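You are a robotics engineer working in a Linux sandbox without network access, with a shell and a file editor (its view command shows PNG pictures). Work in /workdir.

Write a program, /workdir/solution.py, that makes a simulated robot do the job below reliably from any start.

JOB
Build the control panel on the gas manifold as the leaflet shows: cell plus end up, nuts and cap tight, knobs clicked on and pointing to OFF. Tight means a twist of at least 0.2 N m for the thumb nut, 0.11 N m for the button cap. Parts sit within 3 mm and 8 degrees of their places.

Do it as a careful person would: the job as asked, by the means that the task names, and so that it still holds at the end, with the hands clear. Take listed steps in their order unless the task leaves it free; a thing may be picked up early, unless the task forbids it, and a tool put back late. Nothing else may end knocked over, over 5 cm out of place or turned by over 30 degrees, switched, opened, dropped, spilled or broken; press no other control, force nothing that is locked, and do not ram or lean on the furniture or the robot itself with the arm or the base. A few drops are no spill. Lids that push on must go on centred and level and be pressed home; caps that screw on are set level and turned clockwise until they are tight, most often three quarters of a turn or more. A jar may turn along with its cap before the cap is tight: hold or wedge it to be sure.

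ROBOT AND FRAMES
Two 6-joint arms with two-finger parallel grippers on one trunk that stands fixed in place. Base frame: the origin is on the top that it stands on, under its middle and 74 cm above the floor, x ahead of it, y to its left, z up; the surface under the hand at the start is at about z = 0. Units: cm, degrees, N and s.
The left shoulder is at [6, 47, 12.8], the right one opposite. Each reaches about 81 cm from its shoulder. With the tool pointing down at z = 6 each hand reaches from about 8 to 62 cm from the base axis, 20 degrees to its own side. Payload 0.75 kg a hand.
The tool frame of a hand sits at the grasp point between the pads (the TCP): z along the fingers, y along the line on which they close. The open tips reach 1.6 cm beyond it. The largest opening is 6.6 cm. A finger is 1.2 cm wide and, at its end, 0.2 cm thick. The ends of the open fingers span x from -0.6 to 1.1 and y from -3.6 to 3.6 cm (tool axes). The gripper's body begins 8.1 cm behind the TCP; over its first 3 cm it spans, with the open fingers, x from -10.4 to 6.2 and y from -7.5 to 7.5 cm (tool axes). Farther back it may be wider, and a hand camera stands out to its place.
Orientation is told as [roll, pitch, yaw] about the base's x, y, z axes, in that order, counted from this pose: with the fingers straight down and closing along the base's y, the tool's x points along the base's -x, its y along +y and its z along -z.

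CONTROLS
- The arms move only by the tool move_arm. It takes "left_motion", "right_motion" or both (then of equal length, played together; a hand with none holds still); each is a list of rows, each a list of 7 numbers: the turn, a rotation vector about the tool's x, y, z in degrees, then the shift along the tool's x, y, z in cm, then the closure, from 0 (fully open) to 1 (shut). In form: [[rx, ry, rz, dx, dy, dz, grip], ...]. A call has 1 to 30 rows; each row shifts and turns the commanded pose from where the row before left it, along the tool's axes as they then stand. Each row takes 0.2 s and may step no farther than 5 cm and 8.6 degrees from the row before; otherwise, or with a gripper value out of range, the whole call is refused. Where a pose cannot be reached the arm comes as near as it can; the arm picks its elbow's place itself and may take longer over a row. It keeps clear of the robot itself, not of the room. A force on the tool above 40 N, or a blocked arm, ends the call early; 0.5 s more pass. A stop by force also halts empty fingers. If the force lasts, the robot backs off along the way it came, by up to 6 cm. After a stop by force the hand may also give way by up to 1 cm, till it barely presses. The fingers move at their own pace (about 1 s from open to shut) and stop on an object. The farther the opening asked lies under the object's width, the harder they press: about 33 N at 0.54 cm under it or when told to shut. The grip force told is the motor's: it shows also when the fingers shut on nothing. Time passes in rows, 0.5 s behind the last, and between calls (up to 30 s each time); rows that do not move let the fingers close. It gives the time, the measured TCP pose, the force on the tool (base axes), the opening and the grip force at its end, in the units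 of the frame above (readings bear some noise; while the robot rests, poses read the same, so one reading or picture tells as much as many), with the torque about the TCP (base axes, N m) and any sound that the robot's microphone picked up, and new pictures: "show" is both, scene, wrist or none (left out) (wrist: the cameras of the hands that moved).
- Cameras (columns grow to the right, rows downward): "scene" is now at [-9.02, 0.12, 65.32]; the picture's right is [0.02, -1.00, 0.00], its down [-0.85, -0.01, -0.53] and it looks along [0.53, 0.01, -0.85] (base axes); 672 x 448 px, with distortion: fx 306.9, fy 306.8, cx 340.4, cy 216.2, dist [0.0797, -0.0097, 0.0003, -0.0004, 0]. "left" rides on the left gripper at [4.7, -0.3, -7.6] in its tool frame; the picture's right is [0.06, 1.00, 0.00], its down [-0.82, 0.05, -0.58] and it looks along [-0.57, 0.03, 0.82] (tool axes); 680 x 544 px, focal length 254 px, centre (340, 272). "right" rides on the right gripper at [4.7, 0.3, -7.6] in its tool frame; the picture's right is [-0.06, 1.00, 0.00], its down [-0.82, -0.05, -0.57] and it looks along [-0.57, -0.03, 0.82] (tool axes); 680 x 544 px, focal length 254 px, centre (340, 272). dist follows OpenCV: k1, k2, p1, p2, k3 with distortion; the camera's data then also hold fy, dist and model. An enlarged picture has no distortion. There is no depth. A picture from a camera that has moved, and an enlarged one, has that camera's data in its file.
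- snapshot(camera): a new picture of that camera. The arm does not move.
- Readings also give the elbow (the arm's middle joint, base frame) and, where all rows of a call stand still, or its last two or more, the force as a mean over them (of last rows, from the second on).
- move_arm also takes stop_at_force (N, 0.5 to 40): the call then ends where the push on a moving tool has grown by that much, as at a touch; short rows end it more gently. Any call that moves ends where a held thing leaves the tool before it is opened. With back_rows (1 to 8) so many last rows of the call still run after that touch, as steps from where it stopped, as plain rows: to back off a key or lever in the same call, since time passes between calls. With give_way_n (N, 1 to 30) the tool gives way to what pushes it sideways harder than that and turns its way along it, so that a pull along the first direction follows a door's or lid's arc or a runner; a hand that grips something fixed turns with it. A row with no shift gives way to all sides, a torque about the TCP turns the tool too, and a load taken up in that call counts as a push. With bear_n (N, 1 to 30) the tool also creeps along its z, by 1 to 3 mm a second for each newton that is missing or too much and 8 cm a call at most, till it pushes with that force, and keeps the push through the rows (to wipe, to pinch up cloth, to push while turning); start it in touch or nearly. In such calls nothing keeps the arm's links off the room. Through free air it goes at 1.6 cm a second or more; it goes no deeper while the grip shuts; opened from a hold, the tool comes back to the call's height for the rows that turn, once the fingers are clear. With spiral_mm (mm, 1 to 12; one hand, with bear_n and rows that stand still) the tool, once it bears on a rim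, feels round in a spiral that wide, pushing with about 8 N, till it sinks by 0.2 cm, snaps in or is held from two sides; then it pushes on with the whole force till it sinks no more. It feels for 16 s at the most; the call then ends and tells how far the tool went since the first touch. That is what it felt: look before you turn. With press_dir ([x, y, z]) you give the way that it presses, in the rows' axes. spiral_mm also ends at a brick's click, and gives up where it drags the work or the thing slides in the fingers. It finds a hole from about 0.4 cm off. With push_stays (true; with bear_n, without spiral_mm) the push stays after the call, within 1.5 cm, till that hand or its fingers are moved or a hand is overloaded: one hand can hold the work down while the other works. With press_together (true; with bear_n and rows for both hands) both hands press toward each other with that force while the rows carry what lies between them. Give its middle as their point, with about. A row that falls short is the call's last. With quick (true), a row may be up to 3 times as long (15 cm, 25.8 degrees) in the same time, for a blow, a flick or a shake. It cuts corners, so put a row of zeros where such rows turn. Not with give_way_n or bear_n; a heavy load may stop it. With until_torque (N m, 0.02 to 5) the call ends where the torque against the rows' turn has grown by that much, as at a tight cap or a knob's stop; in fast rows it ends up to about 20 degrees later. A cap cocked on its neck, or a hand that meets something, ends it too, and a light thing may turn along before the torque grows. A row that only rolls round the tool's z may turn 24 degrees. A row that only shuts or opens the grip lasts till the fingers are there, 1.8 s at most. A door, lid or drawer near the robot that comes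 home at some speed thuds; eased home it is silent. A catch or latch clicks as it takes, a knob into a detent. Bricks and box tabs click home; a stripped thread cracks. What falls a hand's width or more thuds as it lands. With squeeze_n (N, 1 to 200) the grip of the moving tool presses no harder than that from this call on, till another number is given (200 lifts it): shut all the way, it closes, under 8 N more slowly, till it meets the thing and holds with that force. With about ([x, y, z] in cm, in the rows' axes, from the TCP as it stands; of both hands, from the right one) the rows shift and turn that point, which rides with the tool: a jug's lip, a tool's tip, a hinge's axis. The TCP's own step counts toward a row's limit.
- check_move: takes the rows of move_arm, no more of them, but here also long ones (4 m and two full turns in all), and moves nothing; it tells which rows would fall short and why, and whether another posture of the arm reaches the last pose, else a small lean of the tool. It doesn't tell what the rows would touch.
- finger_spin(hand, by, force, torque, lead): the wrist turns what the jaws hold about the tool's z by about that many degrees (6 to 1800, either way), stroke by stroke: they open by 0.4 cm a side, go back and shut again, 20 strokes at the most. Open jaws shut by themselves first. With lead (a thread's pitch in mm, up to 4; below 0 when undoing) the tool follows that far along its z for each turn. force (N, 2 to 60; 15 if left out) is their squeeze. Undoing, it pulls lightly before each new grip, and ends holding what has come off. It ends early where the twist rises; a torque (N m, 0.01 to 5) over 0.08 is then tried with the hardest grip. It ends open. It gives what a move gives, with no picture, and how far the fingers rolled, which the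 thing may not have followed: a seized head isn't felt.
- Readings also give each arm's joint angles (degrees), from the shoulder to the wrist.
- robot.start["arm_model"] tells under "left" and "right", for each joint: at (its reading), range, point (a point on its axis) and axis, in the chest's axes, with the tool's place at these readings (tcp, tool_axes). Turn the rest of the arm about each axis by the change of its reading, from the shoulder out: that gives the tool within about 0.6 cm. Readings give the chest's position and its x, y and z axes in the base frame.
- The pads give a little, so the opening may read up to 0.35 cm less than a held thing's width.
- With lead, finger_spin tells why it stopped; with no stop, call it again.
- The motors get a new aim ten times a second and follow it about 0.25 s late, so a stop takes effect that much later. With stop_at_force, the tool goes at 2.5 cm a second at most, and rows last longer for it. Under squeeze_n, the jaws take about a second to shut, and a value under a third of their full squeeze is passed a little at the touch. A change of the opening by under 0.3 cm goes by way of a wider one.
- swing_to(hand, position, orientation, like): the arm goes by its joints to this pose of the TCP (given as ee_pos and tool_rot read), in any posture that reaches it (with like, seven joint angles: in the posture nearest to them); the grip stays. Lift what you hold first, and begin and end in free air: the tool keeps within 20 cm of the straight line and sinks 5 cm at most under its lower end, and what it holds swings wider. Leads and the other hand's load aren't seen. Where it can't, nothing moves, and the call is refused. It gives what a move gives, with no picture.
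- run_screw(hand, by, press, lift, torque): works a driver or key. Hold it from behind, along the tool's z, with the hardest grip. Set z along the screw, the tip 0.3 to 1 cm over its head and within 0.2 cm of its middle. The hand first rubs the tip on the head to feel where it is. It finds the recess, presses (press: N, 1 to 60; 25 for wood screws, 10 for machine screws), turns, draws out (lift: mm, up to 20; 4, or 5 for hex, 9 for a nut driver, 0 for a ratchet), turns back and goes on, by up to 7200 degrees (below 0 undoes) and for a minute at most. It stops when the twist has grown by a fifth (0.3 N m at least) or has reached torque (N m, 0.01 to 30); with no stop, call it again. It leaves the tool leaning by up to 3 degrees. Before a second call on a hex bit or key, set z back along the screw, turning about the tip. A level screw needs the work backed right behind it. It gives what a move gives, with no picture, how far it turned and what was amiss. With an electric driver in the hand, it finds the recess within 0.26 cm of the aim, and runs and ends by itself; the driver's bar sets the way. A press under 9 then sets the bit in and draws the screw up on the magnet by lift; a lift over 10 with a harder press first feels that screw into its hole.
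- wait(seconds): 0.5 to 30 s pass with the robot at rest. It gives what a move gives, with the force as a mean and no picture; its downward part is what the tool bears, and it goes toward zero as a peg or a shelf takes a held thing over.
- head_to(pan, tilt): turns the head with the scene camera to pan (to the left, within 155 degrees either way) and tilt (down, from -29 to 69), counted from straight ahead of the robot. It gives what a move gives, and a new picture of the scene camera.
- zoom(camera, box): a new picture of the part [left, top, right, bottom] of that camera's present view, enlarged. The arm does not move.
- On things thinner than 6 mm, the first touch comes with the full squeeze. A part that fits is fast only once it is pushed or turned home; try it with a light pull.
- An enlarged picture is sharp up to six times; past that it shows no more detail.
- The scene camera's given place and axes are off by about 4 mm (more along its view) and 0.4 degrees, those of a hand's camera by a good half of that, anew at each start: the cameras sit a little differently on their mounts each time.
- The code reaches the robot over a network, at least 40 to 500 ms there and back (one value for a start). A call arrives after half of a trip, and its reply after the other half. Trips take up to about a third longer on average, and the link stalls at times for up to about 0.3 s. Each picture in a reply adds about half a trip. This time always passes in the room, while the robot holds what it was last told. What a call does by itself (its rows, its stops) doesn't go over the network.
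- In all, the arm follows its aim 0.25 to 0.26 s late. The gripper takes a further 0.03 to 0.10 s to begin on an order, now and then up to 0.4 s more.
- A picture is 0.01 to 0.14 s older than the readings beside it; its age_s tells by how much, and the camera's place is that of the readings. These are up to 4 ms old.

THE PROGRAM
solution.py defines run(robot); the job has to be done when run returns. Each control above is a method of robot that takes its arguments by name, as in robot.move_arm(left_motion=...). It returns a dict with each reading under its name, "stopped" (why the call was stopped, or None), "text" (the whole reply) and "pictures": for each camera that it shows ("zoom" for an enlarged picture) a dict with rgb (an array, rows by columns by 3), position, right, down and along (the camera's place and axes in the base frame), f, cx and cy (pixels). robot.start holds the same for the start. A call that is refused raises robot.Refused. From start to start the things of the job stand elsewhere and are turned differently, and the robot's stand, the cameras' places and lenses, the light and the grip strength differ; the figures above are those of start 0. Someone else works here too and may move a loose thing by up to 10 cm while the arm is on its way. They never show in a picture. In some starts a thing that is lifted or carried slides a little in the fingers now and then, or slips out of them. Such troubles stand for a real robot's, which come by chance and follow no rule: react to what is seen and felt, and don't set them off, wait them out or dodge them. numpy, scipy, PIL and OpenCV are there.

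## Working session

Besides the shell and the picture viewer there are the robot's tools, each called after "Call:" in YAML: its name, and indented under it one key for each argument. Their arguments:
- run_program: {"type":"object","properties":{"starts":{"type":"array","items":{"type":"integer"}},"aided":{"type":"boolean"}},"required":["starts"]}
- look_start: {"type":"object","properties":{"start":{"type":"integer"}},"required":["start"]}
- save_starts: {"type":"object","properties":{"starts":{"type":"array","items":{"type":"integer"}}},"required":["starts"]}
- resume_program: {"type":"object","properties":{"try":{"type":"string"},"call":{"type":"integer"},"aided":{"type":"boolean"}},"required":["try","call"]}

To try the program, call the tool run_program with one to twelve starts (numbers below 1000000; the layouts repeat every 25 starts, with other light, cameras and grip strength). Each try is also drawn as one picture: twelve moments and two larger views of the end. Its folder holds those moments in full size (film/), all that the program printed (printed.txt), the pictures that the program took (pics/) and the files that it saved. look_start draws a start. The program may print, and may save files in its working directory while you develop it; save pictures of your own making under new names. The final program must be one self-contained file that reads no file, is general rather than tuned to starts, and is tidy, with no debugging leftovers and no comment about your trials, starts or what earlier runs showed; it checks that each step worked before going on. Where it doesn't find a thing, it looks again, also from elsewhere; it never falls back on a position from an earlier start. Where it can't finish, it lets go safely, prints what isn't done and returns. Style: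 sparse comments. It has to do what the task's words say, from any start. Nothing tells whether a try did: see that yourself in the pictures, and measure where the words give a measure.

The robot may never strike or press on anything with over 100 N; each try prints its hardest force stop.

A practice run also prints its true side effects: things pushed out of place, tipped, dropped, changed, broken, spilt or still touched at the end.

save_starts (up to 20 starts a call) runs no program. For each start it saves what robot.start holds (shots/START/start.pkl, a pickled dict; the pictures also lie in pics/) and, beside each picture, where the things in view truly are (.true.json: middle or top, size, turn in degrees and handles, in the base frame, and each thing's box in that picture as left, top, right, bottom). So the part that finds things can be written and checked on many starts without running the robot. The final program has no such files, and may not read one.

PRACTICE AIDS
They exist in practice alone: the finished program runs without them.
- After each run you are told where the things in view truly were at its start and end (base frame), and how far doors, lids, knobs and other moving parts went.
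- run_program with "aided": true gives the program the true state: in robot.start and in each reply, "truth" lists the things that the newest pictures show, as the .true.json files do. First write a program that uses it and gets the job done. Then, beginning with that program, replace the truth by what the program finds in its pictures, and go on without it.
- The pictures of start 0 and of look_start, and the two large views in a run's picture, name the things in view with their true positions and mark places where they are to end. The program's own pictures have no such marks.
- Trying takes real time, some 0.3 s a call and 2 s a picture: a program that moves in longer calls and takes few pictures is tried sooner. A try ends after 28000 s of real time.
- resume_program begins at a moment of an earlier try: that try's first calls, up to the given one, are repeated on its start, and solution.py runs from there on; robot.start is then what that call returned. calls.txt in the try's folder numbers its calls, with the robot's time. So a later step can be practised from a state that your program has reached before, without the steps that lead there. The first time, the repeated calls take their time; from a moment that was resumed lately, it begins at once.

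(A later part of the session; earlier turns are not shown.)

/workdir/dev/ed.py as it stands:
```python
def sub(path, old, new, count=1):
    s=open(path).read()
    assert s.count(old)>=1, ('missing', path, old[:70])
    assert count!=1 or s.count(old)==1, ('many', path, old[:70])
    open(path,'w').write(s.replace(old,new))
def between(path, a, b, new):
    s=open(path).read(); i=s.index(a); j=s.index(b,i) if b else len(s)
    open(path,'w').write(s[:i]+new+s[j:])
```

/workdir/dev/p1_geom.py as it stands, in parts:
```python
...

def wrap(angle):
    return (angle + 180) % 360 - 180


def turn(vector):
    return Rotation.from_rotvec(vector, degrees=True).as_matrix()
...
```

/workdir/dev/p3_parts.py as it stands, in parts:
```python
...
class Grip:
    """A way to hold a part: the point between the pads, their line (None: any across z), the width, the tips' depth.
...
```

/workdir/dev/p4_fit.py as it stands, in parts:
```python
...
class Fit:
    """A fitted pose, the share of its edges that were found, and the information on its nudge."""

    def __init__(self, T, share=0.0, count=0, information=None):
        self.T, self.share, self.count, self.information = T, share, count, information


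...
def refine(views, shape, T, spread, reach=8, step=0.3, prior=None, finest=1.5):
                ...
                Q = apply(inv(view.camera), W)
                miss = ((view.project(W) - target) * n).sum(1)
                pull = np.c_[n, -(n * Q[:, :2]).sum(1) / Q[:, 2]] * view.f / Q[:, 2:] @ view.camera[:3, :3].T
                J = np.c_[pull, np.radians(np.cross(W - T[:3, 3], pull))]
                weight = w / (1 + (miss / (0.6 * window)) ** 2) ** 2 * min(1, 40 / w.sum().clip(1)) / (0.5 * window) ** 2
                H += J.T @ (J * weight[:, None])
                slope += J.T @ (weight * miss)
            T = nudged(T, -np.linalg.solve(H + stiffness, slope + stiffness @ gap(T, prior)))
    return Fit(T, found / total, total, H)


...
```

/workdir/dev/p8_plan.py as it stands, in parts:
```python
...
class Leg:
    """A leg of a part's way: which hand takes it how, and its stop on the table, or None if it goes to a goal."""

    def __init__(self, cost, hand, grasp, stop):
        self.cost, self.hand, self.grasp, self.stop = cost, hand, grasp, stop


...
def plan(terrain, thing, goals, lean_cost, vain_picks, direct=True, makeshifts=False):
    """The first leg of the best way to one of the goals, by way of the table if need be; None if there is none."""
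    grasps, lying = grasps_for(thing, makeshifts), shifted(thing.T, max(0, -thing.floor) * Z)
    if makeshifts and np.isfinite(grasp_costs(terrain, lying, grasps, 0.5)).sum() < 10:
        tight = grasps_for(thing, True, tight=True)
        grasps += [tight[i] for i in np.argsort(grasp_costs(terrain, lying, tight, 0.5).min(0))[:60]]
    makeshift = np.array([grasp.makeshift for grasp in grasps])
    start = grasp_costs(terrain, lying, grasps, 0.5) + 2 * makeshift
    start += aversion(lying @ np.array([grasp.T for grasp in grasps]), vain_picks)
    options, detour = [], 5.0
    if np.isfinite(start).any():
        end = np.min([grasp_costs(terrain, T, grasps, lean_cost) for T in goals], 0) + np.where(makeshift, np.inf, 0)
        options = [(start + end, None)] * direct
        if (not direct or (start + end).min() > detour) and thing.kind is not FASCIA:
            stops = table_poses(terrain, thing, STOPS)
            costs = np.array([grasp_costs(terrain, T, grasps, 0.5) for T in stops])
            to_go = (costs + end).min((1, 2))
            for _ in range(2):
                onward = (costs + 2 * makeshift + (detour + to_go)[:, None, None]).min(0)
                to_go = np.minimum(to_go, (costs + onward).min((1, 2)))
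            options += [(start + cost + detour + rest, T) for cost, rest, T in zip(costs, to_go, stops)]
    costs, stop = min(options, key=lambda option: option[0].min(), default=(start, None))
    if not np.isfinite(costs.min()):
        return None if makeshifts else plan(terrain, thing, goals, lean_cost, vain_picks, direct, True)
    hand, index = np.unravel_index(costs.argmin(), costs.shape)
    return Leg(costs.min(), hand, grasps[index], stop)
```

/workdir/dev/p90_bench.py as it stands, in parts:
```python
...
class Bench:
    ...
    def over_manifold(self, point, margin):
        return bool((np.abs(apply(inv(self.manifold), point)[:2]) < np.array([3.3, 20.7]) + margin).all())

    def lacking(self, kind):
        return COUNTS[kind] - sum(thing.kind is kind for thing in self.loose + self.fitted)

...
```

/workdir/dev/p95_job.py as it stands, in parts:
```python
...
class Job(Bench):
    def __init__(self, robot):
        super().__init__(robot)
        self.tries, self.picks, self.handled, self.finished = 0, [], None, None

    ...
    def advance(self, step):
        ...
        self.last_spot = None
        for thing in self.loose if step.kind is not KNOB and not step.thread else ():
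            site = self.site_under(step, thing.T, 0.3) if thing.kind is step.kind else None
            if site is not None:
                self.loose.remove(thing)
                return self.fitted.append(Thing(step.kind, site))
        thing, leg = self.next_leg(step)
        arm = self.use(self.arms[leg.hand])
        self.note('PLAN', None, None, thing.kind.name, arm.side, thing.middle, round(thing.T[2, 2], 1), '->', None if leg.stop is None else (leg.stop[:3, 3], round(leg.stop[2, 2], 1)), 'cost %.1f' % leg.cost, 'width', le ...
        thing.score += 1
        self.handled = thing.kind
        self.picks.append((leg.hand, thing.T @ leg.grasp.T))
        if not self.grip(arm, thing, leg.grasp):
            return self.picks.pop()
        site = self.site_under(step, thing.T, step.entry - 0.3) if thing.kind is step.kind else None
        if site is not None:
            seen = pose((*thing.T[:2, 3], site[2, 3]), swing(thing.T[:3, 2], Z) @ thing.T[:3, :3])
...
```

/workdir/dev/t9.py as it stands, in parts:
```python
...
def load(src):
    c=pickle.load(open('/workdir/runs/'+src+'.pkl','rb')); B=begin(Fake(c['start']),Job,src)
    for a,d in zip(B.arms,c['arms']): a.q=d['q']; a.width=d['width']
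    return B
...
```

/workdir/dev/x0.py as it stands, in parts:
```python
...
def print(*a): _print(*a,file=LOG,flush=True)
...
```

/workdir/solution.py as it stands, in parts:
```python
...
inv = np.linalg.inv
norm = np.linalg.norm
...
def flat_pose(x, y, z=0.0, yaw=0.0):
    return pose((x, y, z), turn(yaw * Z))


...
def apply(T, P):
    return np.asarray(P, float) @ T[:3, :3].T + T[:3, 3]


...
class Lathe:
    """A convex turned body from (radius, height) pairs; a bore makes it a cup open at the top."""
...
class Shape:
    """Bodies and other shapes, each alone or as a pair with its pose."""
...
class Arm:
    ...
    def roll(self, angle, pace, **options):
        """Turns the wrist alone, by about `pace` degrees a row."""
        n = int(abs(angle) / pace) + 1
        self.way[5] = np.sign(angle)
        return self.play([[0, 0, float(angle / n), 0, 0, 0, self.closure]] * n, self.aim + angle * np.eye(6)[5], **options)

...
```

```bash
cd /workdir/dev; python3 - <<'E'
from ed import *
sub('p1_geom.py',"""def wrap(angle):
    return (angle + 180) % 360 - 180


""","")
sub('p4_fit.py',"""share=0.0, count=0, information=None):
        self.T, self.share, self.count, self.information = T, share, count, information""","""share=0.0, information=None):
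        self.T, self.share, self.information = T, share, information""")
sub('p4_fit.py',"Fit(T, found / total, total, H)","Fit(T, found / total, H)")
sub('p8_plan.py',"""    def __init__(self, cost, hand, grasp, stop):
        self.cost, self.hand, self.grasp, self.stop = cost, hand, grasp, stop""","""    def __init__(self, hand, grasp, stop):
        self.hand, self.grasp, self.stop = hand, grasp, stop""")
sub('p8_plan.py',"Leg(costs.min(), hand,","Leg(hand,")
sub('p95_job.py',"'cost %.1f' % leg.cost, ","")
E
python3 final.py; awk 'length>130 {print FILENAME": "$0}' ../solution.py | cut -c17-; grep -n "Fit(" ../solution.py
```

```text
used once: ['run']
attrs never read: set()
edges {'eye', 'step'}
edges {'eye'}
2013 lines; longest 149 over 130: 17
              *[(Lathe(profile), flat_pose(6, y)) for y in (47, -47) for profile in ([(11.5, 0), (11.5, 2)], [(8, 0), (7.5, 15)])])
            Shape(Lathe([(2.4, 0), (2.4, 0.24)], bore=2.3, rim=False), Lathe([(2.354, 0.24), (2.354, 1.18)], bore=2.055, foot=False)),
            Shape(Lathe([(1.89, 0), (1.89, 0.51), (1.8, 0.72)], creases=0), Lathe([(1.8, 0.72), (1.717, 2.47), (1.59, 2.6)], foot=False, creases=0)),
            Shape(Lathe([(0.708, 3.74), (0.708, 4.62)], foot=False, creases=1), Lathe([(0.66, 4.62), (0.65, 4.83)], foot=False, creases=1),
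            (0.72, 5.0), [Grip(4.1 * Z, None, 1.42, 0.2), Grip(3.9 * Z, None, 1.42, 0.05), Grip(2.5 * Z, Z, 5.0, 0.3, True)], [90 * Y])
CAP = Kind('button cap', 'red', Shape(Lathe([(1.58, 0), (1.58, 1.9), (1.43, 2.04)])), Shape(Lathe([(0.79, 2.04), (0.79, 2.31)])), (1.6, 2.35),
        return np.any([np.zeros(len(P), bool)] + [shape.hides(apply(inv(T), P), apply(inv(T), self.eye)) for shape, T in self.cover], 0)
    return refine([view], kind.shape, T, spread, max(3, reach * scale), np.clip(5 / scale, 0.08, 0.25), prior, max(1.5, kind.ribs * scale))
    return max((Thing(kind, f.T, f.share + agreement(view, kind, f.T) - 0.2 * (f.T[2, 2] < 0.9)) for f in fits), key=lambda thing: thing.score)
    P = np.stack(np.meshgrid(np.arange(-4, 76, cell), np.arange(-66, 62, cell), [min(kind.height / 2, 1.6)], indexing='ij'), -1)[:, :, 0]
    poses = np.concatenate([grid(flat_pose(24, 0, 0, yaw), [20, 24, 0, 0, 0, 0], [0.6, 0.6, 1, 1, 1, 1]) for yaw in range(-45, 46, 2)])
        self.furniture = [(shape, find_fixed(whole, shape, guess @ flat_pose(*near), spans).T) for shape, near, spans in FURNITURE]
            if thing.score > least and self.lacking(thing.kind) > 0 and all(norm(thing.middle - other.middle) > 2 for other in others):
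        known = [other.middle for other in self.loose] + [apply(self.manifold, other.middle) for other in self.fitted if other.kind is kind]
            tilted = [pads @ pose(R=turn(a * Y)) @ inv(pads) @ load.T for a in np.linspace(-1, 1, 19) * min(72, 120 / kind.radius)]
            resists = arm.roll(150 - arm.aim[5], 15, until_torque=0.12 if stroke else 0.25) or arm.twist > 0.16 or stroke >= strokes
        if self.handled and self.lacking(self.handled) > 0 and self.last_spot is not None and self.over_manifold(self.last_spot, 2):
627:            return Fit(prior)
640:    return Fit(T, found / total, H)
```

```bash
cd /workdir/dev; cp ../solution.py /tmp/before.py; python3 - <<'E'
from ed import *
def br(path, left, right, indent):
    sub(path, left+' '+right, left+'\n'+' '*indent+right)
br('p3_parts.py',"for y in (47, -47)","for profile in",16)
br('p3_parts.py',"bore=2.3, rim=False),","Lathe([(2.354",18)
br('p3_parts.py',"(1.8, 0.72)], creases=0),","Lathe([(1.8",18)
br('p3_parts.py',"(0.708, 4.62)], foot=False, creases=1),","Lathe([(0.66",18)
br('p3_parts.py',"(0.72, 5.0),","[Grip(4.1",12)
br('p3_parts.py',"(1.43, 2.04)])),","Shape(Lathe([(0.79",11)
sub('p4_fit.py',"""        return np.any([np.zeros(len(P), bool)] + [shape""","""        return np.any([np.zeros(len(P), bool)]
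                      + [shape""")
br('p71_find.py',"np.clip(5 / scale, 0.08, 0.25),","prior, max(1.5",18)
br('p71_find.py',"for f in fits),","key=lambda",15)
br('p71_find.py',"np.arange(-66, 62, cell),","[min(kind",29)
br('p71_find.py',"[0.6, 0.6, 1, 1, 1, 1])","for yaw in",28)
br('p90_bench.py',"flat_pose(*near), spans).T)","for shape, near",26)
sub('p90_bench.py',"""            if thing.score > least and self.lacking(thing.kind) > 0 and all(norm(thing.middle - other.middle) > 2 for other in others):""","""            if (thing.score > least and self.lacking(thing.kind) > 0
                    and all(norm(thing.middle - other.middle) > 2 for other in others)):""")
br('p90_bench.py',"+ [apply(self.manifold, other.middle)","for other in self.fitted",58)
br('p90_bench.py',"@ inv(pads) @ load.T","for a in np.linspace",22)
sub('p95_job.py',"""resists = arm.roll(150 - arm.aim[5], 15, until_torque=0.12 if stroke else 0.25) or arm.twist > 0.16 or stroke >= strokes""","""resists = (arm.roll(150 - arm.aim[5], 15, until_torque=0.12 if stroke else 0.25)
                       or arm.twist > 0.16 or stroke >= strokes)""")
sub('p95_job.py',"""        if self.handled and self.lacking(self.handled) > 0 and self.last_spot is not None and self.over_manifold(self.last_spot, 2):""","""        if (self.handled and self.lacking(self.handled) > 0
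                and self.last_spot is not None and self.over_manifold(self.last_spot, 2)):""")
E
python3 final.py; python3 -c "
import ast
print(ast.dump(ast.parse(open('/tmp/before.py').read()))==ast.dump(ast.parse(open('/workdir/solution.py').read())))"
./mk.sh dbg.py e6.py
```

```text
used once: ['run']
attrs never read: set()
edges {'step', 'eye'}
edges {'eye'}
2030 lines; longest 130 over 130: 0
True
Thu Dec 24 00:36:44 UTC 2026
```

Call:
run_program:
  starts: [106,107,104,116,103,111,101,112,113,114,100,118]

```text
start 106: the program ran to its end; ended at 1118 s after 682 calls; force stops 0; side effects: none; picture: runs/031_start106/film.png
truly, at the start (base frame, cm): panel fascia middle [25.8, 2.8, 0.9], turned -89.0 degrees; gas valve middle [6.4, -28.9, 2.6], turned 117.0 degrees; dial ring middle [13.1, 31.5, 0.6], turned 99.0 degrees; gas valve middle [43.6, -5.4, 2.6], turned 66.0 degrees; dial ring middle [42.5, 27.2, 0.6], turned -116.0 degrees; gas valve middle [35.9, -39.3, 2.6], turned -117.0 degrees; dial ring middle [44.5, 10.3, 0.6], turned 114.0 degrees; gas valve middle [24.5, -35.5, 1.9], turned -15.0 degrees; dial ring middle [30.8, 31.1, 0.6], turned 51.0 degrees; igniter cell middle [12.2, -6.8, 2.5], turned -146.0 degrees; valve knob middle [45.3, 35.8, 1.3], turned -109.0 degrees; valve knob middle [47.1, 49.0, 1.3], turned 105.0 degrees; valve knob middle [14.6, 22.8, 1.3], turned 126.0 degrees; valve knob middle [54.3, 39.5, 1.3], turned -111.0 degrees; thumb nut middle [51.4, -27.1, 0.9], turned 113.0 degrees; thumb nut middle [37.7, -21.3, 0.9], turned 33.0 degrees
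truly, at the end (base frame, cm): panel fascia middle [35.2, 4.9, 4.5], turned -90.0 degrees; gas valve middle [36.0, -1.8, 4.7], turned -90.0 degrees; dial ring middle [35.2, 18.6, 6.0], turned 162.0 degrees; gas valve middle [35.9, 18.5, 4.7], turned -90.0 degrees; dial ring middle [42.5, 27.2, 0.6], turned -116.0 degrees; gas valve middle [36.0, 4.9, 4.7], turned -90.0 degrees; dial ring middle [35.2, 4.9, 6.0], turned 84.0 degrees; gas valve middle [35.9, 11.7, 4.7], turned -90.0 degrees; dial ring middle [35.2, 11.7, 6.0], turned 71.0 degrees; igniter cell middle [12.2, -6.8, 2.5], turned -146.0 degrees; valve knob middle [45.3, 35.8, 1.3], turned -109.0 degrees; valve knob middle [47.1, 49.0, 1.3], turned 105.0 degrees; valve knob middle [14.6, 22.8, 1.3], turned 126.0 degrees; valve knob middle [54.3, 39.5, 1.3], turned -111.0 degrees; thumb nut middle [35.2, 23.5, 6.3], turned -96.0 degrees; thumb nut middle [35.2, -13.9, 6.3], turned 143.0 degrees
Setback: stopped in row 11 (left hand): the held thing left the tool; the commanded pose is now the measured one.
Setback: no dial ring can be taken.
Setback: no dial ring can be taken.
Setback: no dial ring can be taken.
Setback: no dial ring can be taken.
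Setback: no dial ring can be taken.
Setback: no dial ring can be taken.
Setback: no dial ring can be taken.
Setback: no dial ring can be taken.
Setback: no dial ring can be taken.
Not fitted: 1 x dial ring, 4 x knob, 1 x cell, 1 x button cap.

start 107: the program ran to its end; ended at 1549 s after 996 calls; force stops 0; side effects: none; picture: runs/031_start107/film.png
truly, at the start (base frame, cm): panel fascia middle [17.5, -1.4, 0.9], turned -82.0 degrees; gas valve middle [47.9, 0.5, 2.6], turned 115.0 degrees; dial ring middle [51.2, 47.9, 0.6], turned -135.0 degrees; gas valve middle [30.3, -5.4, 2.6], turned 11.0 degrees; dial ring middle [57.9, 21.9, 0.6], turned 40.0 degrees; gas valve middle [30.1, -41.8, 2.6], turned 136.0 degrees; dial ring middle [17.7, 26.8, 0.6], turned -134.0 degrees; gas valve middle [49.2, -18.4, 2.6], turned -85.0 degrees; dial ring middle [29.3, 21.0, 0.6], turned -115.0 degrees; igniter cell middle [36.0, 3.6, 2.5], turned 110.0 degrees; valve knob middle [36.0, 31.8, 1.3], turned 18.0 degrees; valve knob middle [19.4, 36.7, 1.3], turned 22.0 degrees; valve knob middle [51.2, 30.8, 1.3], turned -124.0 degrees; valve knob middle [28.1, 33.1, 1.3], turned -51.0 degrees; thumb nut middle [39.5, -43.2, 0.9], turned 70.0 degrees; thumb nut middle [28.7, -12.7, 0.9], turned -18.0 degrees
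truly, at the end (base frame, cm): panel fascia middle [40.2, -0.1, 4.5], turned -90.0 degrees; dial ring middle [40.2, -6.8, 6.0], turned -14.0 degrees; gas valve middle [41.0, 6.7, 4.7], turned -91.0 degrees; dial ring middle [40.2, -0.1, 6.0], turned 9.0 degrees; dial ring middle [40.1, 13.5, 6.0], turned -132.0 degrees; dial ring middle [40.2, 6.8, 6.0], turned -118.0 degrees; igniter cell middle [40.1, -13.5, 4.7], turned 0.0 degrees; valve knob middle [40.2, 13.6, 7.3], turned -88.0 degrees; valve knob middle [40.3, -6.9, 7.3], turned -90.0 degrees; valve knob middle [40.2, -0.1, 7.3], turned -89.0 degrees; valve knob middle [40.3, 6.7, 7.3], turned -88.0 degrees; thumb nut middle [40.2, -18.9, 6.3], turned -149.0 degrees; thumb nut middle [40.2, 18.5, 6.3], turned 113.0 degrees; button cap middle [40.2, -13.5, 7.0], turned -17.0 degrees
Setback: the cell is not where it was.
The panel is built.

start 104: the program ran to its end; ended at 1596 s after 1083 calls; force stops 0; side effects: none; picture: runs/031_start104/film.png
truly, at the start (base frame, cm): panel fascia middle [18.3, 2.9, 0.9], turned -73.0 degrees; gas valve middle [45.7, -37.0, 2.6], turned 91.0 degrees; dial ring middle [11.0, 29.0, 0.6], turned 61.0 degrees; gas valve middle [18.6, -31.8, 2.6], turned -140.0 degrees; dial ring middle [22.7, 44.6, 0.6], turned 9.0 degrees; gas valve middle [51.8, -35.8, 2.6], turned -1.0 degrees; dial ring middle [44.1, 25.8, 0.6], turned -89.0 degrees; gas valve middle [30.2, -41.8, 2.6], turned 170.0 degrees; dial ring middle [41.2, 47.3, 0.6], turned 171.0 degrees; igniter cell middle [55.6, -43.2, 2.5], turned 88.0 degrees; valve knob middle [47.1, 17.9, 1.3], turned -38.0 degrees; valve knob middle [31.4, 25.7, 1.3], turned -72.0 degrees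; valve knob middle [53.2, 43.0, 1.3], turned 115.0 degrees; valve knob middle [48.5, 11.1, 1.3], turned -2.0 degrees; thumb nut middle [48.8, -15.2, 0.9], turned 153.0 degrees; thumb nut middle [48.8, -4.1, 0.9], turned 177.0 degrees
truly, at the end (base frame, cm): panel fascia middle [40.3, -0.3, 4.5], turned -90.0 degrees; dial ring middle [40.2, 13.5, 6.0], turned 90.0 degrees; dial ring middle [40.2, 6.7, 6.0], turned -52.0 degrees; dial ring middle [40.3, -6.9, 6.0], turned -27.0 degrees; dial ring middle [40.3, 0.0, 6.0], turned 110.0 degrees; valve knob middle [40.3, -6.8, 7.3], turned -94.0 degrees; valve knob middle [40.2, 6.7, 7.3], turned -88.0 degrees; valve knob middle [40.2, 0.0, 7.3], turned -89.0 degrees; valve knob middle [40.2, 13.5, 7.3], turned -89.0 degrees; thumb nut middle [40.2, -18.9, 6.3], turned -99.0 degrees; thumb nut middle [40.2, 18.5, 6.3], turned 168.0 degrees; button cap middle [40.2, -13.5, 7.0], turned -50.0 degrees
Setback: the thumb nut is not where it was.
The panel is built.

start 116: the program ran to its end; ended at 504 s after 269 calls; force stops 0; side effects: none; picture: runs/031_start116/film.png
truly, at the start (base frame, cm): panel fascia middle [29.4, 3.3, 0.9], turned -98.0 degrees; gas valve middle [48.3, -15.0, 2.6], turned 116.0 degrees; dial ring middle [9.0, 24.5, 0.6], turned -16.0 degrees; gas valve middle [13.5, -23.1, 2.6], turned -114.0 degrees; dial ring middle [32.7, 39.9, 0.6], turned 53.0 degrees; gas valve middle [67.7, -23.7, 2.6], turned 179.0 degrees; dial ring middle [63.1, 31.7, 0.6], turned -104.0 degrees; gas valve middle [46.5, -39.9, 2.6], turned -30.0 degrees; dial ring middle [18.0, 26.2, 0.6], turned -58.0 degrees; igniter cell middle [34.3, -40.7, 2.5], turned 70.0 degrees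; valve knob middle [45.1, 37.4, 1.3], turned -100.0 degrees; valve knob middle [17.2, 16.1, 1.3], turned 46.0 degrees; valve knob middle [51.4, 26.5, 1.3], turned -137.0 degrees; valve knob middle [48.6, 3.7, 1.3], turned -23.0 degrees; thumb nut middle [20.1, -33.1, 0.9], turned 164.0 degrees; thumb nut middle [48.5, -7.5, 0.9], turned 157.0 degrees
truly, at the end (base frame, cm): panel fascia middle [29.4, 3.3, 0.9], turned -98.0 degrees; gas valve middle [41.0, 0.0, 4.7], turned -90.0 degrees; dial ring middle [9.0, 24.5, 0.6], turned -16.0 degrees; gas valve middle [41.0, 6.8, 4.7], turned -90.0 degrees; dial ring middle [32.7, 39.9, 0.6], turned 53.0 degrees; gas valve middle [71.2, -23.4, 1.2], turned 8.0 degrees; dial ring middle [63.1, 31.7, 0.6], turned -104.0 degrees; gas valve middle [41.0, -6.8, 4.7], turned -90.0 degrees; dial ring middle [18.0, 26.2, 0.6], turned -58.0 degrees; igniter cell middle [34.3, -40.7, 2.5], turned 70.0 degrees; valve knob middle [45.1, 37.4, 1.3], turned -100.0 degrees; valve knob middle [17.2, 16.1, 1.3], turned 46.0 degrees; valve knob middle [51.4, 26.5, 1.3], turned -137.0 degrees; valve knob middle [48.6, 3.7, 1.3], turned -23.0 degrees; thumb nut middle [20.1, -33.1, 0.9], turned 164.0 degrees; thumb nut middle [48.5, -7.5, 0.9], turned 157.0 degrees
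Setback: the grip missed the valve.
Setback: the valve cannot be taken as it seems to lie.
Setback: the valve cannot be taken as it seems to lie.
Setback: no valve can be taken.
Setback: no valve can be taken.
Setback: no valve can be taken.
Setback: no valve can be taken.
Setback: no valve can be taken.
Setback: no valve can be taken.
Setback: no valve can be taken.
Setback: no valve can be taken.
Setback: no valve can be taken.
Not fitted: 1 x valve, 1 x fascia, 2 x thumb nut, 4 x dial ring, 4 x knob, 1 x cell, 1 x button cap.

start 103: the program ran to its end; ended at 1541 s after 941 calls; force stops 0; side effects: none; picture: runs/031_start103/film.png
truly, at the start (base frame, cm): panel fascia middle [16.7, -7.2, 0.9], turned -89.0 degrees; gas valve middle [7.1, -26.0, 2.6], turned 1.0 degrees; dial ring middle [40.0, 39.4, 0.6], turned 93.0 degrees; gas valve middle [49.6, -44.8, 2.6], turned -11.0 degrees; dial ring middle [26.4, 34.1, 0.6], turned 13.0 degrees; gas valve middle [34.1, -11.8, 2.6], turned 156.0 degrees; dial ring middle [45.5, 17.6, 0.6], turned -80.0 degrees; gas valve middle [29.7, -47.8, 2.6], turned 113.0 degrees; dial ring middle [12.5, 27.4, 0.6], turned 58.0 degrees; igniter cell middle [38.4, -9.0, 2.5], turned -6.0 degrees; valve knob middle [11.9, 19.8, 1.3], turned -45.0 degrees; valve knob middle [17.1, 37.4, 1.3], turned 161.0 degrees; valve knob middle [39.3, 31.0, 1.3], turned -169.0 degrees; valve knob middle [54.3, 26.5, 1.3], turned -3.0 degrees; thumb nut middle [38.6, -4.0, 0.9], turned 12.0 degrees; thumb nut middle [39.6, -16.0, 0.9], turned -115.0 degrees
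truly, at the end (base frame, cm): panel fascia middle [30.2, -5.3, 4.5], turned -90.0 degrees; dial ring middle [30.2, -5.1, 6.0], turned 33.0 degrees; dial ring middle [30.3, 8.5, 6.0], turned -15.0 degrees; gas valve middle [31.0, 8.5, 4.7], turned -90.0 degrees; dial ring middle [30.3, -11.9, 6.0], turned -51.0 degrees; dial ring middle [30.2, 1.6, 6.0], turned 63.0 degrees; igniter cell middle [30.2, -18.4, 4.7], turned 2.0 degrees; valve knob middle [30.3, 8.5, 7.3], turned -89.0 degrees; valve knob middle [30.3, -11.9, 7.3], turned -90.0 degrees; valve knob middle [30.1, -5.1, 7.3], turned -87.0 degrees; valve knob middle [30.2, 1.7, 7.3], turned -89.0 degrees; thumb nut middle [30.2, -23.9, 6.3], turned 98.0 degrees; thumb nut middle [30.2, 13.5, 6.3], turned 36.0 degrees; button cap middle [30.2, -18.5, 7.0], turned 68.0 degrees; valves carton middle [60.2, -49.2, 6.0], turned -91.0 degrees
The panel is built.

start 111: the program ran to its end; ended at 1411 s after 958 calls; force stops 0; side effects: none; picture: runs/031_start111/film.png
truly, at the start (base frame, cm): panel fascia middle [22.6, 5.5, 0.9], turned -86.0 degrees; gas valve middle [11.6, -2.2, 2.6], turned -135.0 degrees; dial ring middle [36.4, 30.9, 0.6], turned 168.0 degrees; gas valve middle [9.4, -10.6, 2.6], turned -15.0 degrees; dial ring middle [31.3, 38.8, 0.6], turned 25.0 degrees; gas valve middle [45.2, -36.7, 2.6], turned -151.0 degrees; dial ring middle [44.8, 36.9, 0.6], turned -154.0 degrees; gas valve middle [43.0, -11.2, 2.6], turned 106.0 degrees; dial ring middle [10.5, 32.5, 0.6], turned 59.0 degrees; igniter cell middle [7.3, -29.1, 2.5], turned -86.0 degrees; valve knob middle [18.0, 34.1, 1.3], turned 162.0 degrees; valve knob middle [57.7, 37.6, 1.3], turned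 6.0 degrees; valve knob middle [43.2, 19.7, 1.3], turned 114.0 degrees; valve knob middle [25.8, 46.2, 1.3], turned -11.0 degrees; thumb nut middle [40.4, -18.0, 0.9], turned 47.0 degrees; thumb nut middle [33.0, -39.3, 0.9], turned -96.0 degrees
truly, at the end (base frame, cm): panel fascia middle [35.3, 4.7, 4.5], turned -90.0 degrees; dial ring middle [35.3, 18.4, 6.0], turned -161.0 degrees; dial ring middle [35.3, 4.9, 6.0], turned -2.0 degrees; dial ring middle [35.3, -1.9, 6.0], turned 177.0 degrees; gas valve middle [35.9, 11.7, 4.7], turned -89.0 degrees; dial ring middle [35.2, 11.7, 6.0], turned 120.0 degrees; valve knob middle [35.2, -1.8, 7.3], turned -89.0 degrees; valve knob middle [35.2, 11.7, 7.3], turned -89.0 degrees; valve knob middle [35.3, 18.5, 7.3], turned -90.0 degrees; valve knob middle [35.2, 5.0, 7.3], turned -87.0 degrees; thumb nut middle [35.2, -13.9, 6.3], turned -143.0 degrees; thumb nut middle [35.2, 23.5, 6.3], turned 71.0 degrees; button cap middle [35.2, -8.5, 7.0], turned -89.0 degrees; valves carton middle [65.2, -39.2, 6.0], turned -91.0 degrees
Setback: stopped in row 9 (left hand): the held thing left the tool; the commanded pose is now the measured one.
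The panel is built.

start 101: the program ran to its end; ended at 1411 s after 939 calls; force stops 0; side effects: none; picture: runs/031_start101/film.png
truly, at the start (base frame, cm): panel fascia middle [11.2, 14.5, 0.9], turned -84.0 degrees; gas valve middle [45.8, -12.5, 2.6], turned -96.0 degrees; dial ring middle [48.7, 38.7, 0.6], turned -172.0 degrees; gas valve middle [47.4, -37.0, 2.6], turned 30.0 degrees; dial ring middle [41.1, 39.9, 0.6], turned 180.0 degrees; gas valve middle [38.8, 2.8, 2.6], turned 31.0 degrees; dial ring middle [39.2, 48.2, 0.6], turned -28.0 degrees; gas valve middle [22.7, 5.2, 2.6], turned 177.0 degrees; dial ring middle [41.8, 28.7, 0.6], turned 117.0 degrees; igniter cell middle [46.7, 8.9, 2.5], turned 91.0 degrees; valve knob middle [20.5, 13.4, 1.3], turned 55.0 degrees; valve knob middle [31.9, 37.2, 1.3], turned 122.0 degrees; valve knob middle [26.2, 48.2, 1.3], turned 118.0 degrees; valve knob middle [59.9, 37.8, 1.3], turned 39.0 degrees; thumb nut middle [13.3, -10.9, 0.9], turned -174.0 degrees; thumb nut middle [51.2, -29.2, 0.9], turned -163.0 degrees
truly, at the end (base frame, cm): panel fascia middle [35.3, 4.7, 4.5], turned -90.0 degrees; gas valve middle [35.9, 18.5, 4.7], turned -88.0 degrees; dial ring middle [35.3, -1.9, 6.0], turned 128.0 degrees; dial ring middle [35.3, 11.6, 6.0], turned 150.0 degrees; gas valve middle [36.0, -1.9, 4.7], turned -89.0 degrees; dial ring middle [35.3, 18.5, 6.0], turned -90.0 degrees; gas valve middle [36.0, 11.7, 4.7], turned -90.0 degrees; dial ring middle [35.2, 4.8, 6.0], turned 56.0 degrees; igniter cell middle [35.2, -8.4, 4.7], turned 32.0 degrees; valve knob middle [35.2, 18.5, 7.3], turned -89.0 degrees; valve knob middle [35.3, -1.9, 7.3], turned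 -89.0 degrees; valve knob middle [35.2, 4.9, 7.3], turned -89.0 degrees; valve knob middle [35.3, 11.7, 7.3], turned -89.0 degrees; thumb nut middle [35.2, 23.5, 6.3], turned -54.0 degrees; thumb nut middle [35.2, -13.9, 6.3], turned -162.0 degrees; button cap middle [35.2, -8.5, 7.0], turned 19.0 degrees
Setback: the dial ring is not where it was.
The panel is built.

start 112: the program ran to its end; ended at 2353 s after 1236 calls; force stops 1, the hardest at 51 N; side effects: none; picture: runs/031_start112/film.png
truly, at the start (base frame, cm): panel fascia middle [13.7, 5.2, 0.9], turned -88.0 degrees; gas valve middle [42.7, -30.7, 2.6], turned -64.0 degrees; dial ring middle [44.2, 38.2, 0.6], turned -149.0 degrees; gas valve middle [25.7, 1.5, 2.6], turned -48.0 degrees; dial ring middle [18.4, 42.1, 0.6], turned 79.0 degrees; gas valve middle [43.9, -0.7, 2.6], turned -164.0 degrees; dial ring middle [60.8, 36.0, 0.6], turned 118.0 degrees; gas valve middle [5.1, -26.3, 2.6], turned 101.0 degrees; dial ring middle [24.1, 34.3, 0.6], turned -133.0 degrees; igniter cell middle [12.4, -21.0, 2.5], turned 59.0 degrees; valve knob middle [59.8, 47.3, 1.3], turned -48.0 degrees; valve knob middle [45.9, 23.4, 1.3], turned 105.0 degrees; valve knob middle [46.4, 8.7, 1.3], turned 127.0 degrees; valve knob middle [26.0, 46.9, 1.3], turned 96.0 degrees; thumb nut middle [39.6, -41.7, 0.9], turned -4.0 degrees; thumb nut middle [49.0, -32.7, 0.9], turned 95.0 degrees
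truly, at the end (base frame, cm): panel fascia middle [35.2, 4.9, 4.5], turned -90.0 degrees; gas valve middle [35.9, -1.8, 4.7], turned -93.0 degrees; dial ring middle [35.2, 11.7, 6.0], turned -179.0 degrees; gas valve middle [35.9, 11.7, 4.7], turned -90.0 degrees; dial ring middle [35.2, 18.5, 6.0], turned 51.0 degrees; gas valve middle [36.0, 18.5, 4.7], turned -90.0 degrees; dial ring middle [35.3, -1.8, 6.0], turned 57.0 degrees; gas valve middle [36.0, 4.9, 4.7], turned -90.0 degrees; dial ring middle [35.3, 4.9, 6.0], turned -166.0 degrees; valve knob middle [35.3, 4.9, 7.3], turned -89.0 degrees; valve knob middle [35.2, -1.8, 7.3], turned -89.0 degrees; valve knob middle [35.3, 18.5, 7.3], turned -90.0 degrees; valve knob middle [35.2, 11.7, 7.3], turned -86.0 degrees; thumb nut middle [35.2, -13.9, 6.3], turned 112.0 degrees; thumb nut middle [35.2, 23.5, 6.3], turned -129.0 degrees; button cap middle [35.2, -8.5, 7.0], turned -12.0 degrees
Setback: stopped in row 9 (right hand): the held thing left the tool; the commanded pose is now the measured one.
Setback: stopped in row 1 (left hand): the held thing left the tool; the commanded pose is now the measured one.
Setback: stopped in row 5 (left hand): the force on the tool changed by as much as was asked; the commanded pose now lies on the row's line, as far along as the tool got.
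Setback while putting down: stopped in row 23 (left hand): the force on the tool passed its limit at 51 N (the readings are from after the stop); the commanded pose is now the measured one.
Setback: the knob is not in its place.
The panel is built.

start 113: the program ran to its end; ended at 1415 s after 969 calls; force stops 0; side effects: none; picture: runs/031_start113/film.png
truly, at the start (base frame, cm): panel fascia middle [27.1, -4.5, 0.9], turned -90.0 degrees; gas valve middle [55.4, -48.0, 2.6], turned -127.0 degrees; dial ring middle [15.5, 13.9, 0.6], turned -100.0 degrees; gas valve middle [44.8, -39.2, 2.6], turned -112.0 degrees; dial ring middle [26.6, 32.2, 0.6], turned 158.0 degrees; gas valve middle [34.3, -3.2, 2.6], turned 140.0 degrees; dial ring middle [48.8, 12.0, 0.6], turned 161.0 degrees; gas valve middle [20.1, -25.9, 2.6], turned 141.0 degrees; dial ring middle [53.4, 34.2, 0.6], turned 157.0 degrees; igniter cell middle [49.8, -23.7, 2.5], turned 61.0 degrees; valve knob middle [43.2, 27.1, 1.3], turned 3.0 degrees; valve knob middle [32.9, 23.7, 1.3], turned 96.0 degrees; valve knob middle [53.9, 20.2, 1.3], turned -106.0 degrees; valve knob middle [52.9, 43.2, 1.3], turned -75.0 degrees; thumb nut middle [48.5, -15.9, 0.9], turned -156.0 degrees; thumb nut middle [59.4, -33.5, 0.9], turned -158.0 degrees
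truly, at the end (base frame, cm): panel fascia middle [40.3, -5.2, 4.5], turned -90.0 degrees; dial ring middle [40.3, 8.6, 6.0], turned -70.0 degrees; dial ring middle [40.3, 1.7, 6.0], turned 127.0 degrees; gas valve middle [41.0, 8.5, 4.7], turned -90.0 degrees; dial ring middle [40.3, -5.1, 6.0], turned -110.0 degrees; dial ring middle [40.3, -12.0, 6.0], turned -178.0 degrees; valve knob middle [40.3, -11.9, 7.3], turned -91.0 degrees; valve knob middle [40.3, -5.1, 7.3], turned -90.0 degrees; valve knob middle [40.3, 8.5, 7.3], turned -89.0 degrees; valve knob middle [40.3, 1.7, 7.3], turned -89.0 degrees; thumb nut middle [40.2, -23.9, 6.3], turned 20.0 degrees; thumb nut middle [40.2, 13.5, 6.3], turned 20.0 degrees; button cap middle [40.2, -18.5, 7.0], turned 161.0 degrees
The panel is built.

start 114: the program ran to its end; ended at 1008 s after 480 calls; force stops 0; side effects: none; picture: runs/031_start114/film.png
truly, at the start (base frame, cm): panel fascia middle [22.1, 4.7, 0.9], turned -90.0 degrees; gas valve middle [16.0, -31.8, 2.6], turned -135.0 degrees; dial ring middle [11.6, 20.2, 0.6], turned 95.0 degrees; gas valve middle [42.6, -16.6, 2.6], turned 10.0 degrees; dial ring middle [49.6, 31.4, 0.6], turned -9.0 degrees; gas valve middle [8.8, -10.5, 2.6], turned -93.0 degrees; dial ring middle [17.7, 32.9, 0.6], turned -145.0 degrees; gas valve middle [39.4, -28.9, 2.6], turned 45.0 degrees; dial ring middle [41.3, 53.0, 0.6], turned 149.0 degrees; igniter cell middle [47.1, -0.6, 2.5], turned -164.0 degrees; valve knob middle [26.5, 45.7, 1.3], turned -173.0 degrees; valve knob middle [42.7, 21.9, 1.3], turned -18.0 degrees; valve knob middle [42.2, 10.4, 1.3], turned 76.0 degrees; valve knob middle [40.2, 37.8, 1.3], turned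 116.0 degrees; thumb nut middle [45.1, -5.7, 0.9], turned 99.0 degrees; thumb nut middle [27.1, -42.5, 0.9], turned -140.0 degrees
truly, at the end (base frame, cm): panel fascia middle [35.2, 4.9, 4.5], turned -90.0 degrees; gas valve middle [35.9, -1.9, 4.7], turned -90.0 degrees; dial ring middle [11.6, 20.2, 0.6], turned 95.0 degrees; gas valve middle [36.0, 5.0, 4.7], turned -90.0 degrees; dial ring middle [49.6, 31.4, 0.6], turned -9.0 degrees; gas valve middle [35.9, 11.7, 4.7], turned -90.0 degrees; dial ring middle [17.7, 32.9, 0.6], turned -145.0 degrees; gas valve middle [36.0, 18.5, 4.7], turned -90.0 degrees; dial ring middle [41.3, 53.0, 0.6], turned 149.0 degrees; igniter cell middle [47.1, -0.6, 2.5], turned -164.0 degrees; valve knob middle [26.5, 45.7, 1.3], turned -173.0 degrees; valve knob middle [42.7, 21.9, 1.3], turned -18.0 degrees; valve knob middle [42.2, 10.4, 1.3], turned 76.0 degrees; valve knob middle [40.2, 37.8, 1.3], turned 116.0 degrees; thumb nut middle [35.2, -13.9, 6.3], turned -172.0 degrees; thumb nut middle [17.1, -42.7, 0.9], turned -132.0 degrees
Setback: the thumb nut is not where it was.
Setback: the thumb nut cannot be taken as it seems to lie.
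Setback: right hand out of reach, approached as far as the arm can.
Setback: right hand out of reach, approached as far as the arm can.
Setback: right hand out of reach, approached as far as the arm can.
Setback: right hand out of reach, approached as far as the arm can.
Setback: right hand out of reach, approached as far as the arm can.
Setback: right hand out of reach, approached as far as the arm can.
Setback: right hand out of reach, approached as far as the arm can.
Not fitted: 1 x thumb nut, 4 x dial ring, 4 x knob, 1 x cell, 1 x button cap.

start 100: the program ran to its end; ended at 1376 s after 998 calls; force stops 0; side effects: none; picture: runs/031_start100/film.png
truly, at the start (base frame, cm): panel fascia middle [14.6, -3.3, 0.9], turned -97.0 degrees; gas valve middle [29.7, -10.2, 2.6], turned 29.0 degrees; dial ring middle [48.1, -1.5, 0.6], turned -49.0 degrees; gas valve middle [45.7, -28.6, 2.6], turned -113.0 degrees; dial ring middle [28.7, 38.8, 0.6], turned 140.0 degrees; gas valve middle [48.4, -10.0, 2.6], turned -171.0 degrees; dial ring middle [59.1, 33.2, 0.6], turned -121.0 degrees; gas valve middle [42.1, -38.2, 2.6], turned -78.0 degrees; dial ring middle [17.1, 22.0, 0.6], turned 159.0 degrees; igniter cell middle [52.5, -39.4, 2.5], turned 121.0 degrees; valve knob middle [48.1, 19.9, 1.3], turned -12.0 degrees; valve knob middle [45.3, 45.2, 1.3], turned -44.0 degrees; valve knob middle [46.7, 33.0, 1.3], turned 67.0 degrees; valve knob middle [35.0, 26.2, 1.3], turned -170.0 degrees; thumb nut middle [48.4, -16.6, 0.9], turned 50.0 degrees; thumb nut middle [30.5, -44.3, 0.9], turned -135.0 degrees
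truly, at the end (base frame, cm): panel fascia middle [40.3, -0.3, 4.5], turned -90.0 degrees; gas valve middle [41.0, 6.7, 4.7], turned -90.0 degrees; dial ring middle [40.3, -6.9, 6.0], turned -166.0 degrees; gas valve middle [41.0, -0.1, 4.7], turned -89.0 degrees; dial ring middle [40.3, 13.4, 6.0], turned 110.0 degrees; dial ring middle [40.3, -0.1, 6.0], turned -149.0 degrees; gas valve middle [40.9, -6.9, 4.7], turned -91.0 degrees; dial ring middle [40.3, 6.7, 6.0], turned -172.0 degrees; valve knob middle [40.3, 6.7, 7.3], turned -89.0 degrees; valve knob middle [40.2, 13.5, 7.3], turned -90.0 degrees; valve knob middle [40.3, -0.1, 7.3], turned -89.0 degrees; valve knob middle [40.2, -6.9, 7.3], turned -86.0 degrees; thumb nut middle [40.2, -18.9, 6.3], turned 166.0 degrees; thumb nut middle [40.2, 18.5, 6.3], turned 52.0 degrees; button cap middle [40.2, -13.5, 7.0], turned 54.0 degrees
The panel is built.

start 118: the program ran to its end; ended at 1887 s after 1163 calls; force stops 0; side effects: none; picture: runs/031_start118/film.png
truly, at the start (base frame, cm): panel fascia middle [14.2, 0.9, 0.9], turned -81.0 degrees; gas valve middle [31.2, -10.7, 2.6], turned -113.0 degrees; dial ring middle [53.7, 41.4, 0.6], turned -8.0 degrees; gas valve middle [20.3, -42.1, 2.6], turned 33.0 degrees; dial ring middle [28.0, 47.2, 0.6], turned -117.0 degrees; gas valve middle [32.5, -22.7, 2.6], turned -62.0 degrees; dial ring middle [31.9, -1.0, 0.6], turned -7.0 degrees; gas valve middle [57.0, -27.6, 2.6], turned -136.0 degrees; dial ring middle [46.5, 30.7, 0.6], turned -91.0 degrees; igniter cell middle [23.2, -12.9, 2.5], turned 0.0 degrees; valve knob middle [39.4, 31.4, 1.3], turned 140.0 degrees; valve knob middle [48.1, 13.3, 1.3], turned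 -139.0 degrees; valve knob middle [30.6, 13.3, 1.3], turned 57.0 degrees; valve knob middle [40.6, 44.7, 1.3], turned -69.0 degrees; thumb nut middle [48.7, -11.6, 0.9], turned -44.0 degrees; thumb nut middle [48.6, -2.8, 0.9], turned -13.0 degrees
truly, at the end (base frame, cm): panel fascia middle [40.3, -0.2, 4.5], turned -90.0 degrees; gas valve middle [41.0, 6.8, 4.7], turned -90.0 degrees; dial ring middle [40.3, -0.1, 6.0], turned -79.0 degrees; dial ring middle [40.3, 6.8, 6.0], turned -178.0 degrees; gas valve middle [41.0, -6.8, 4.7], turned -90.0 degrees; dial ring middle [40.3, -6.8, 6.0], turned 23.0 degrees; dial ring middle [40.3, 13.6, 6.0], turned -122.0 degrees; valve knob middle [40.3, -6.8, 7.3], turned -91.0 degrees; valve knob middle [40.3, 6.8, 7.3], turned -90.0 degrees; valve knob middle [40.2, 0.0, 7.3], turned -86.0 degrees; valve knob middle [40.3, 13.6, 7.3], turned -89.0 degrees; thumb nut middle [40.2, -18.9, 6.3], turned 70.0 degrees; thumb nut middle [40.2, 18.5, 6.3], turned 98.0 degrees; button cap middle [40.2, -13.5, 7.0], turned -52.0 degrees
Setback: stopped in row 12 (left hand): the held thing left the tool; the commanded pose is now the measured one.
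The panel is built.
```

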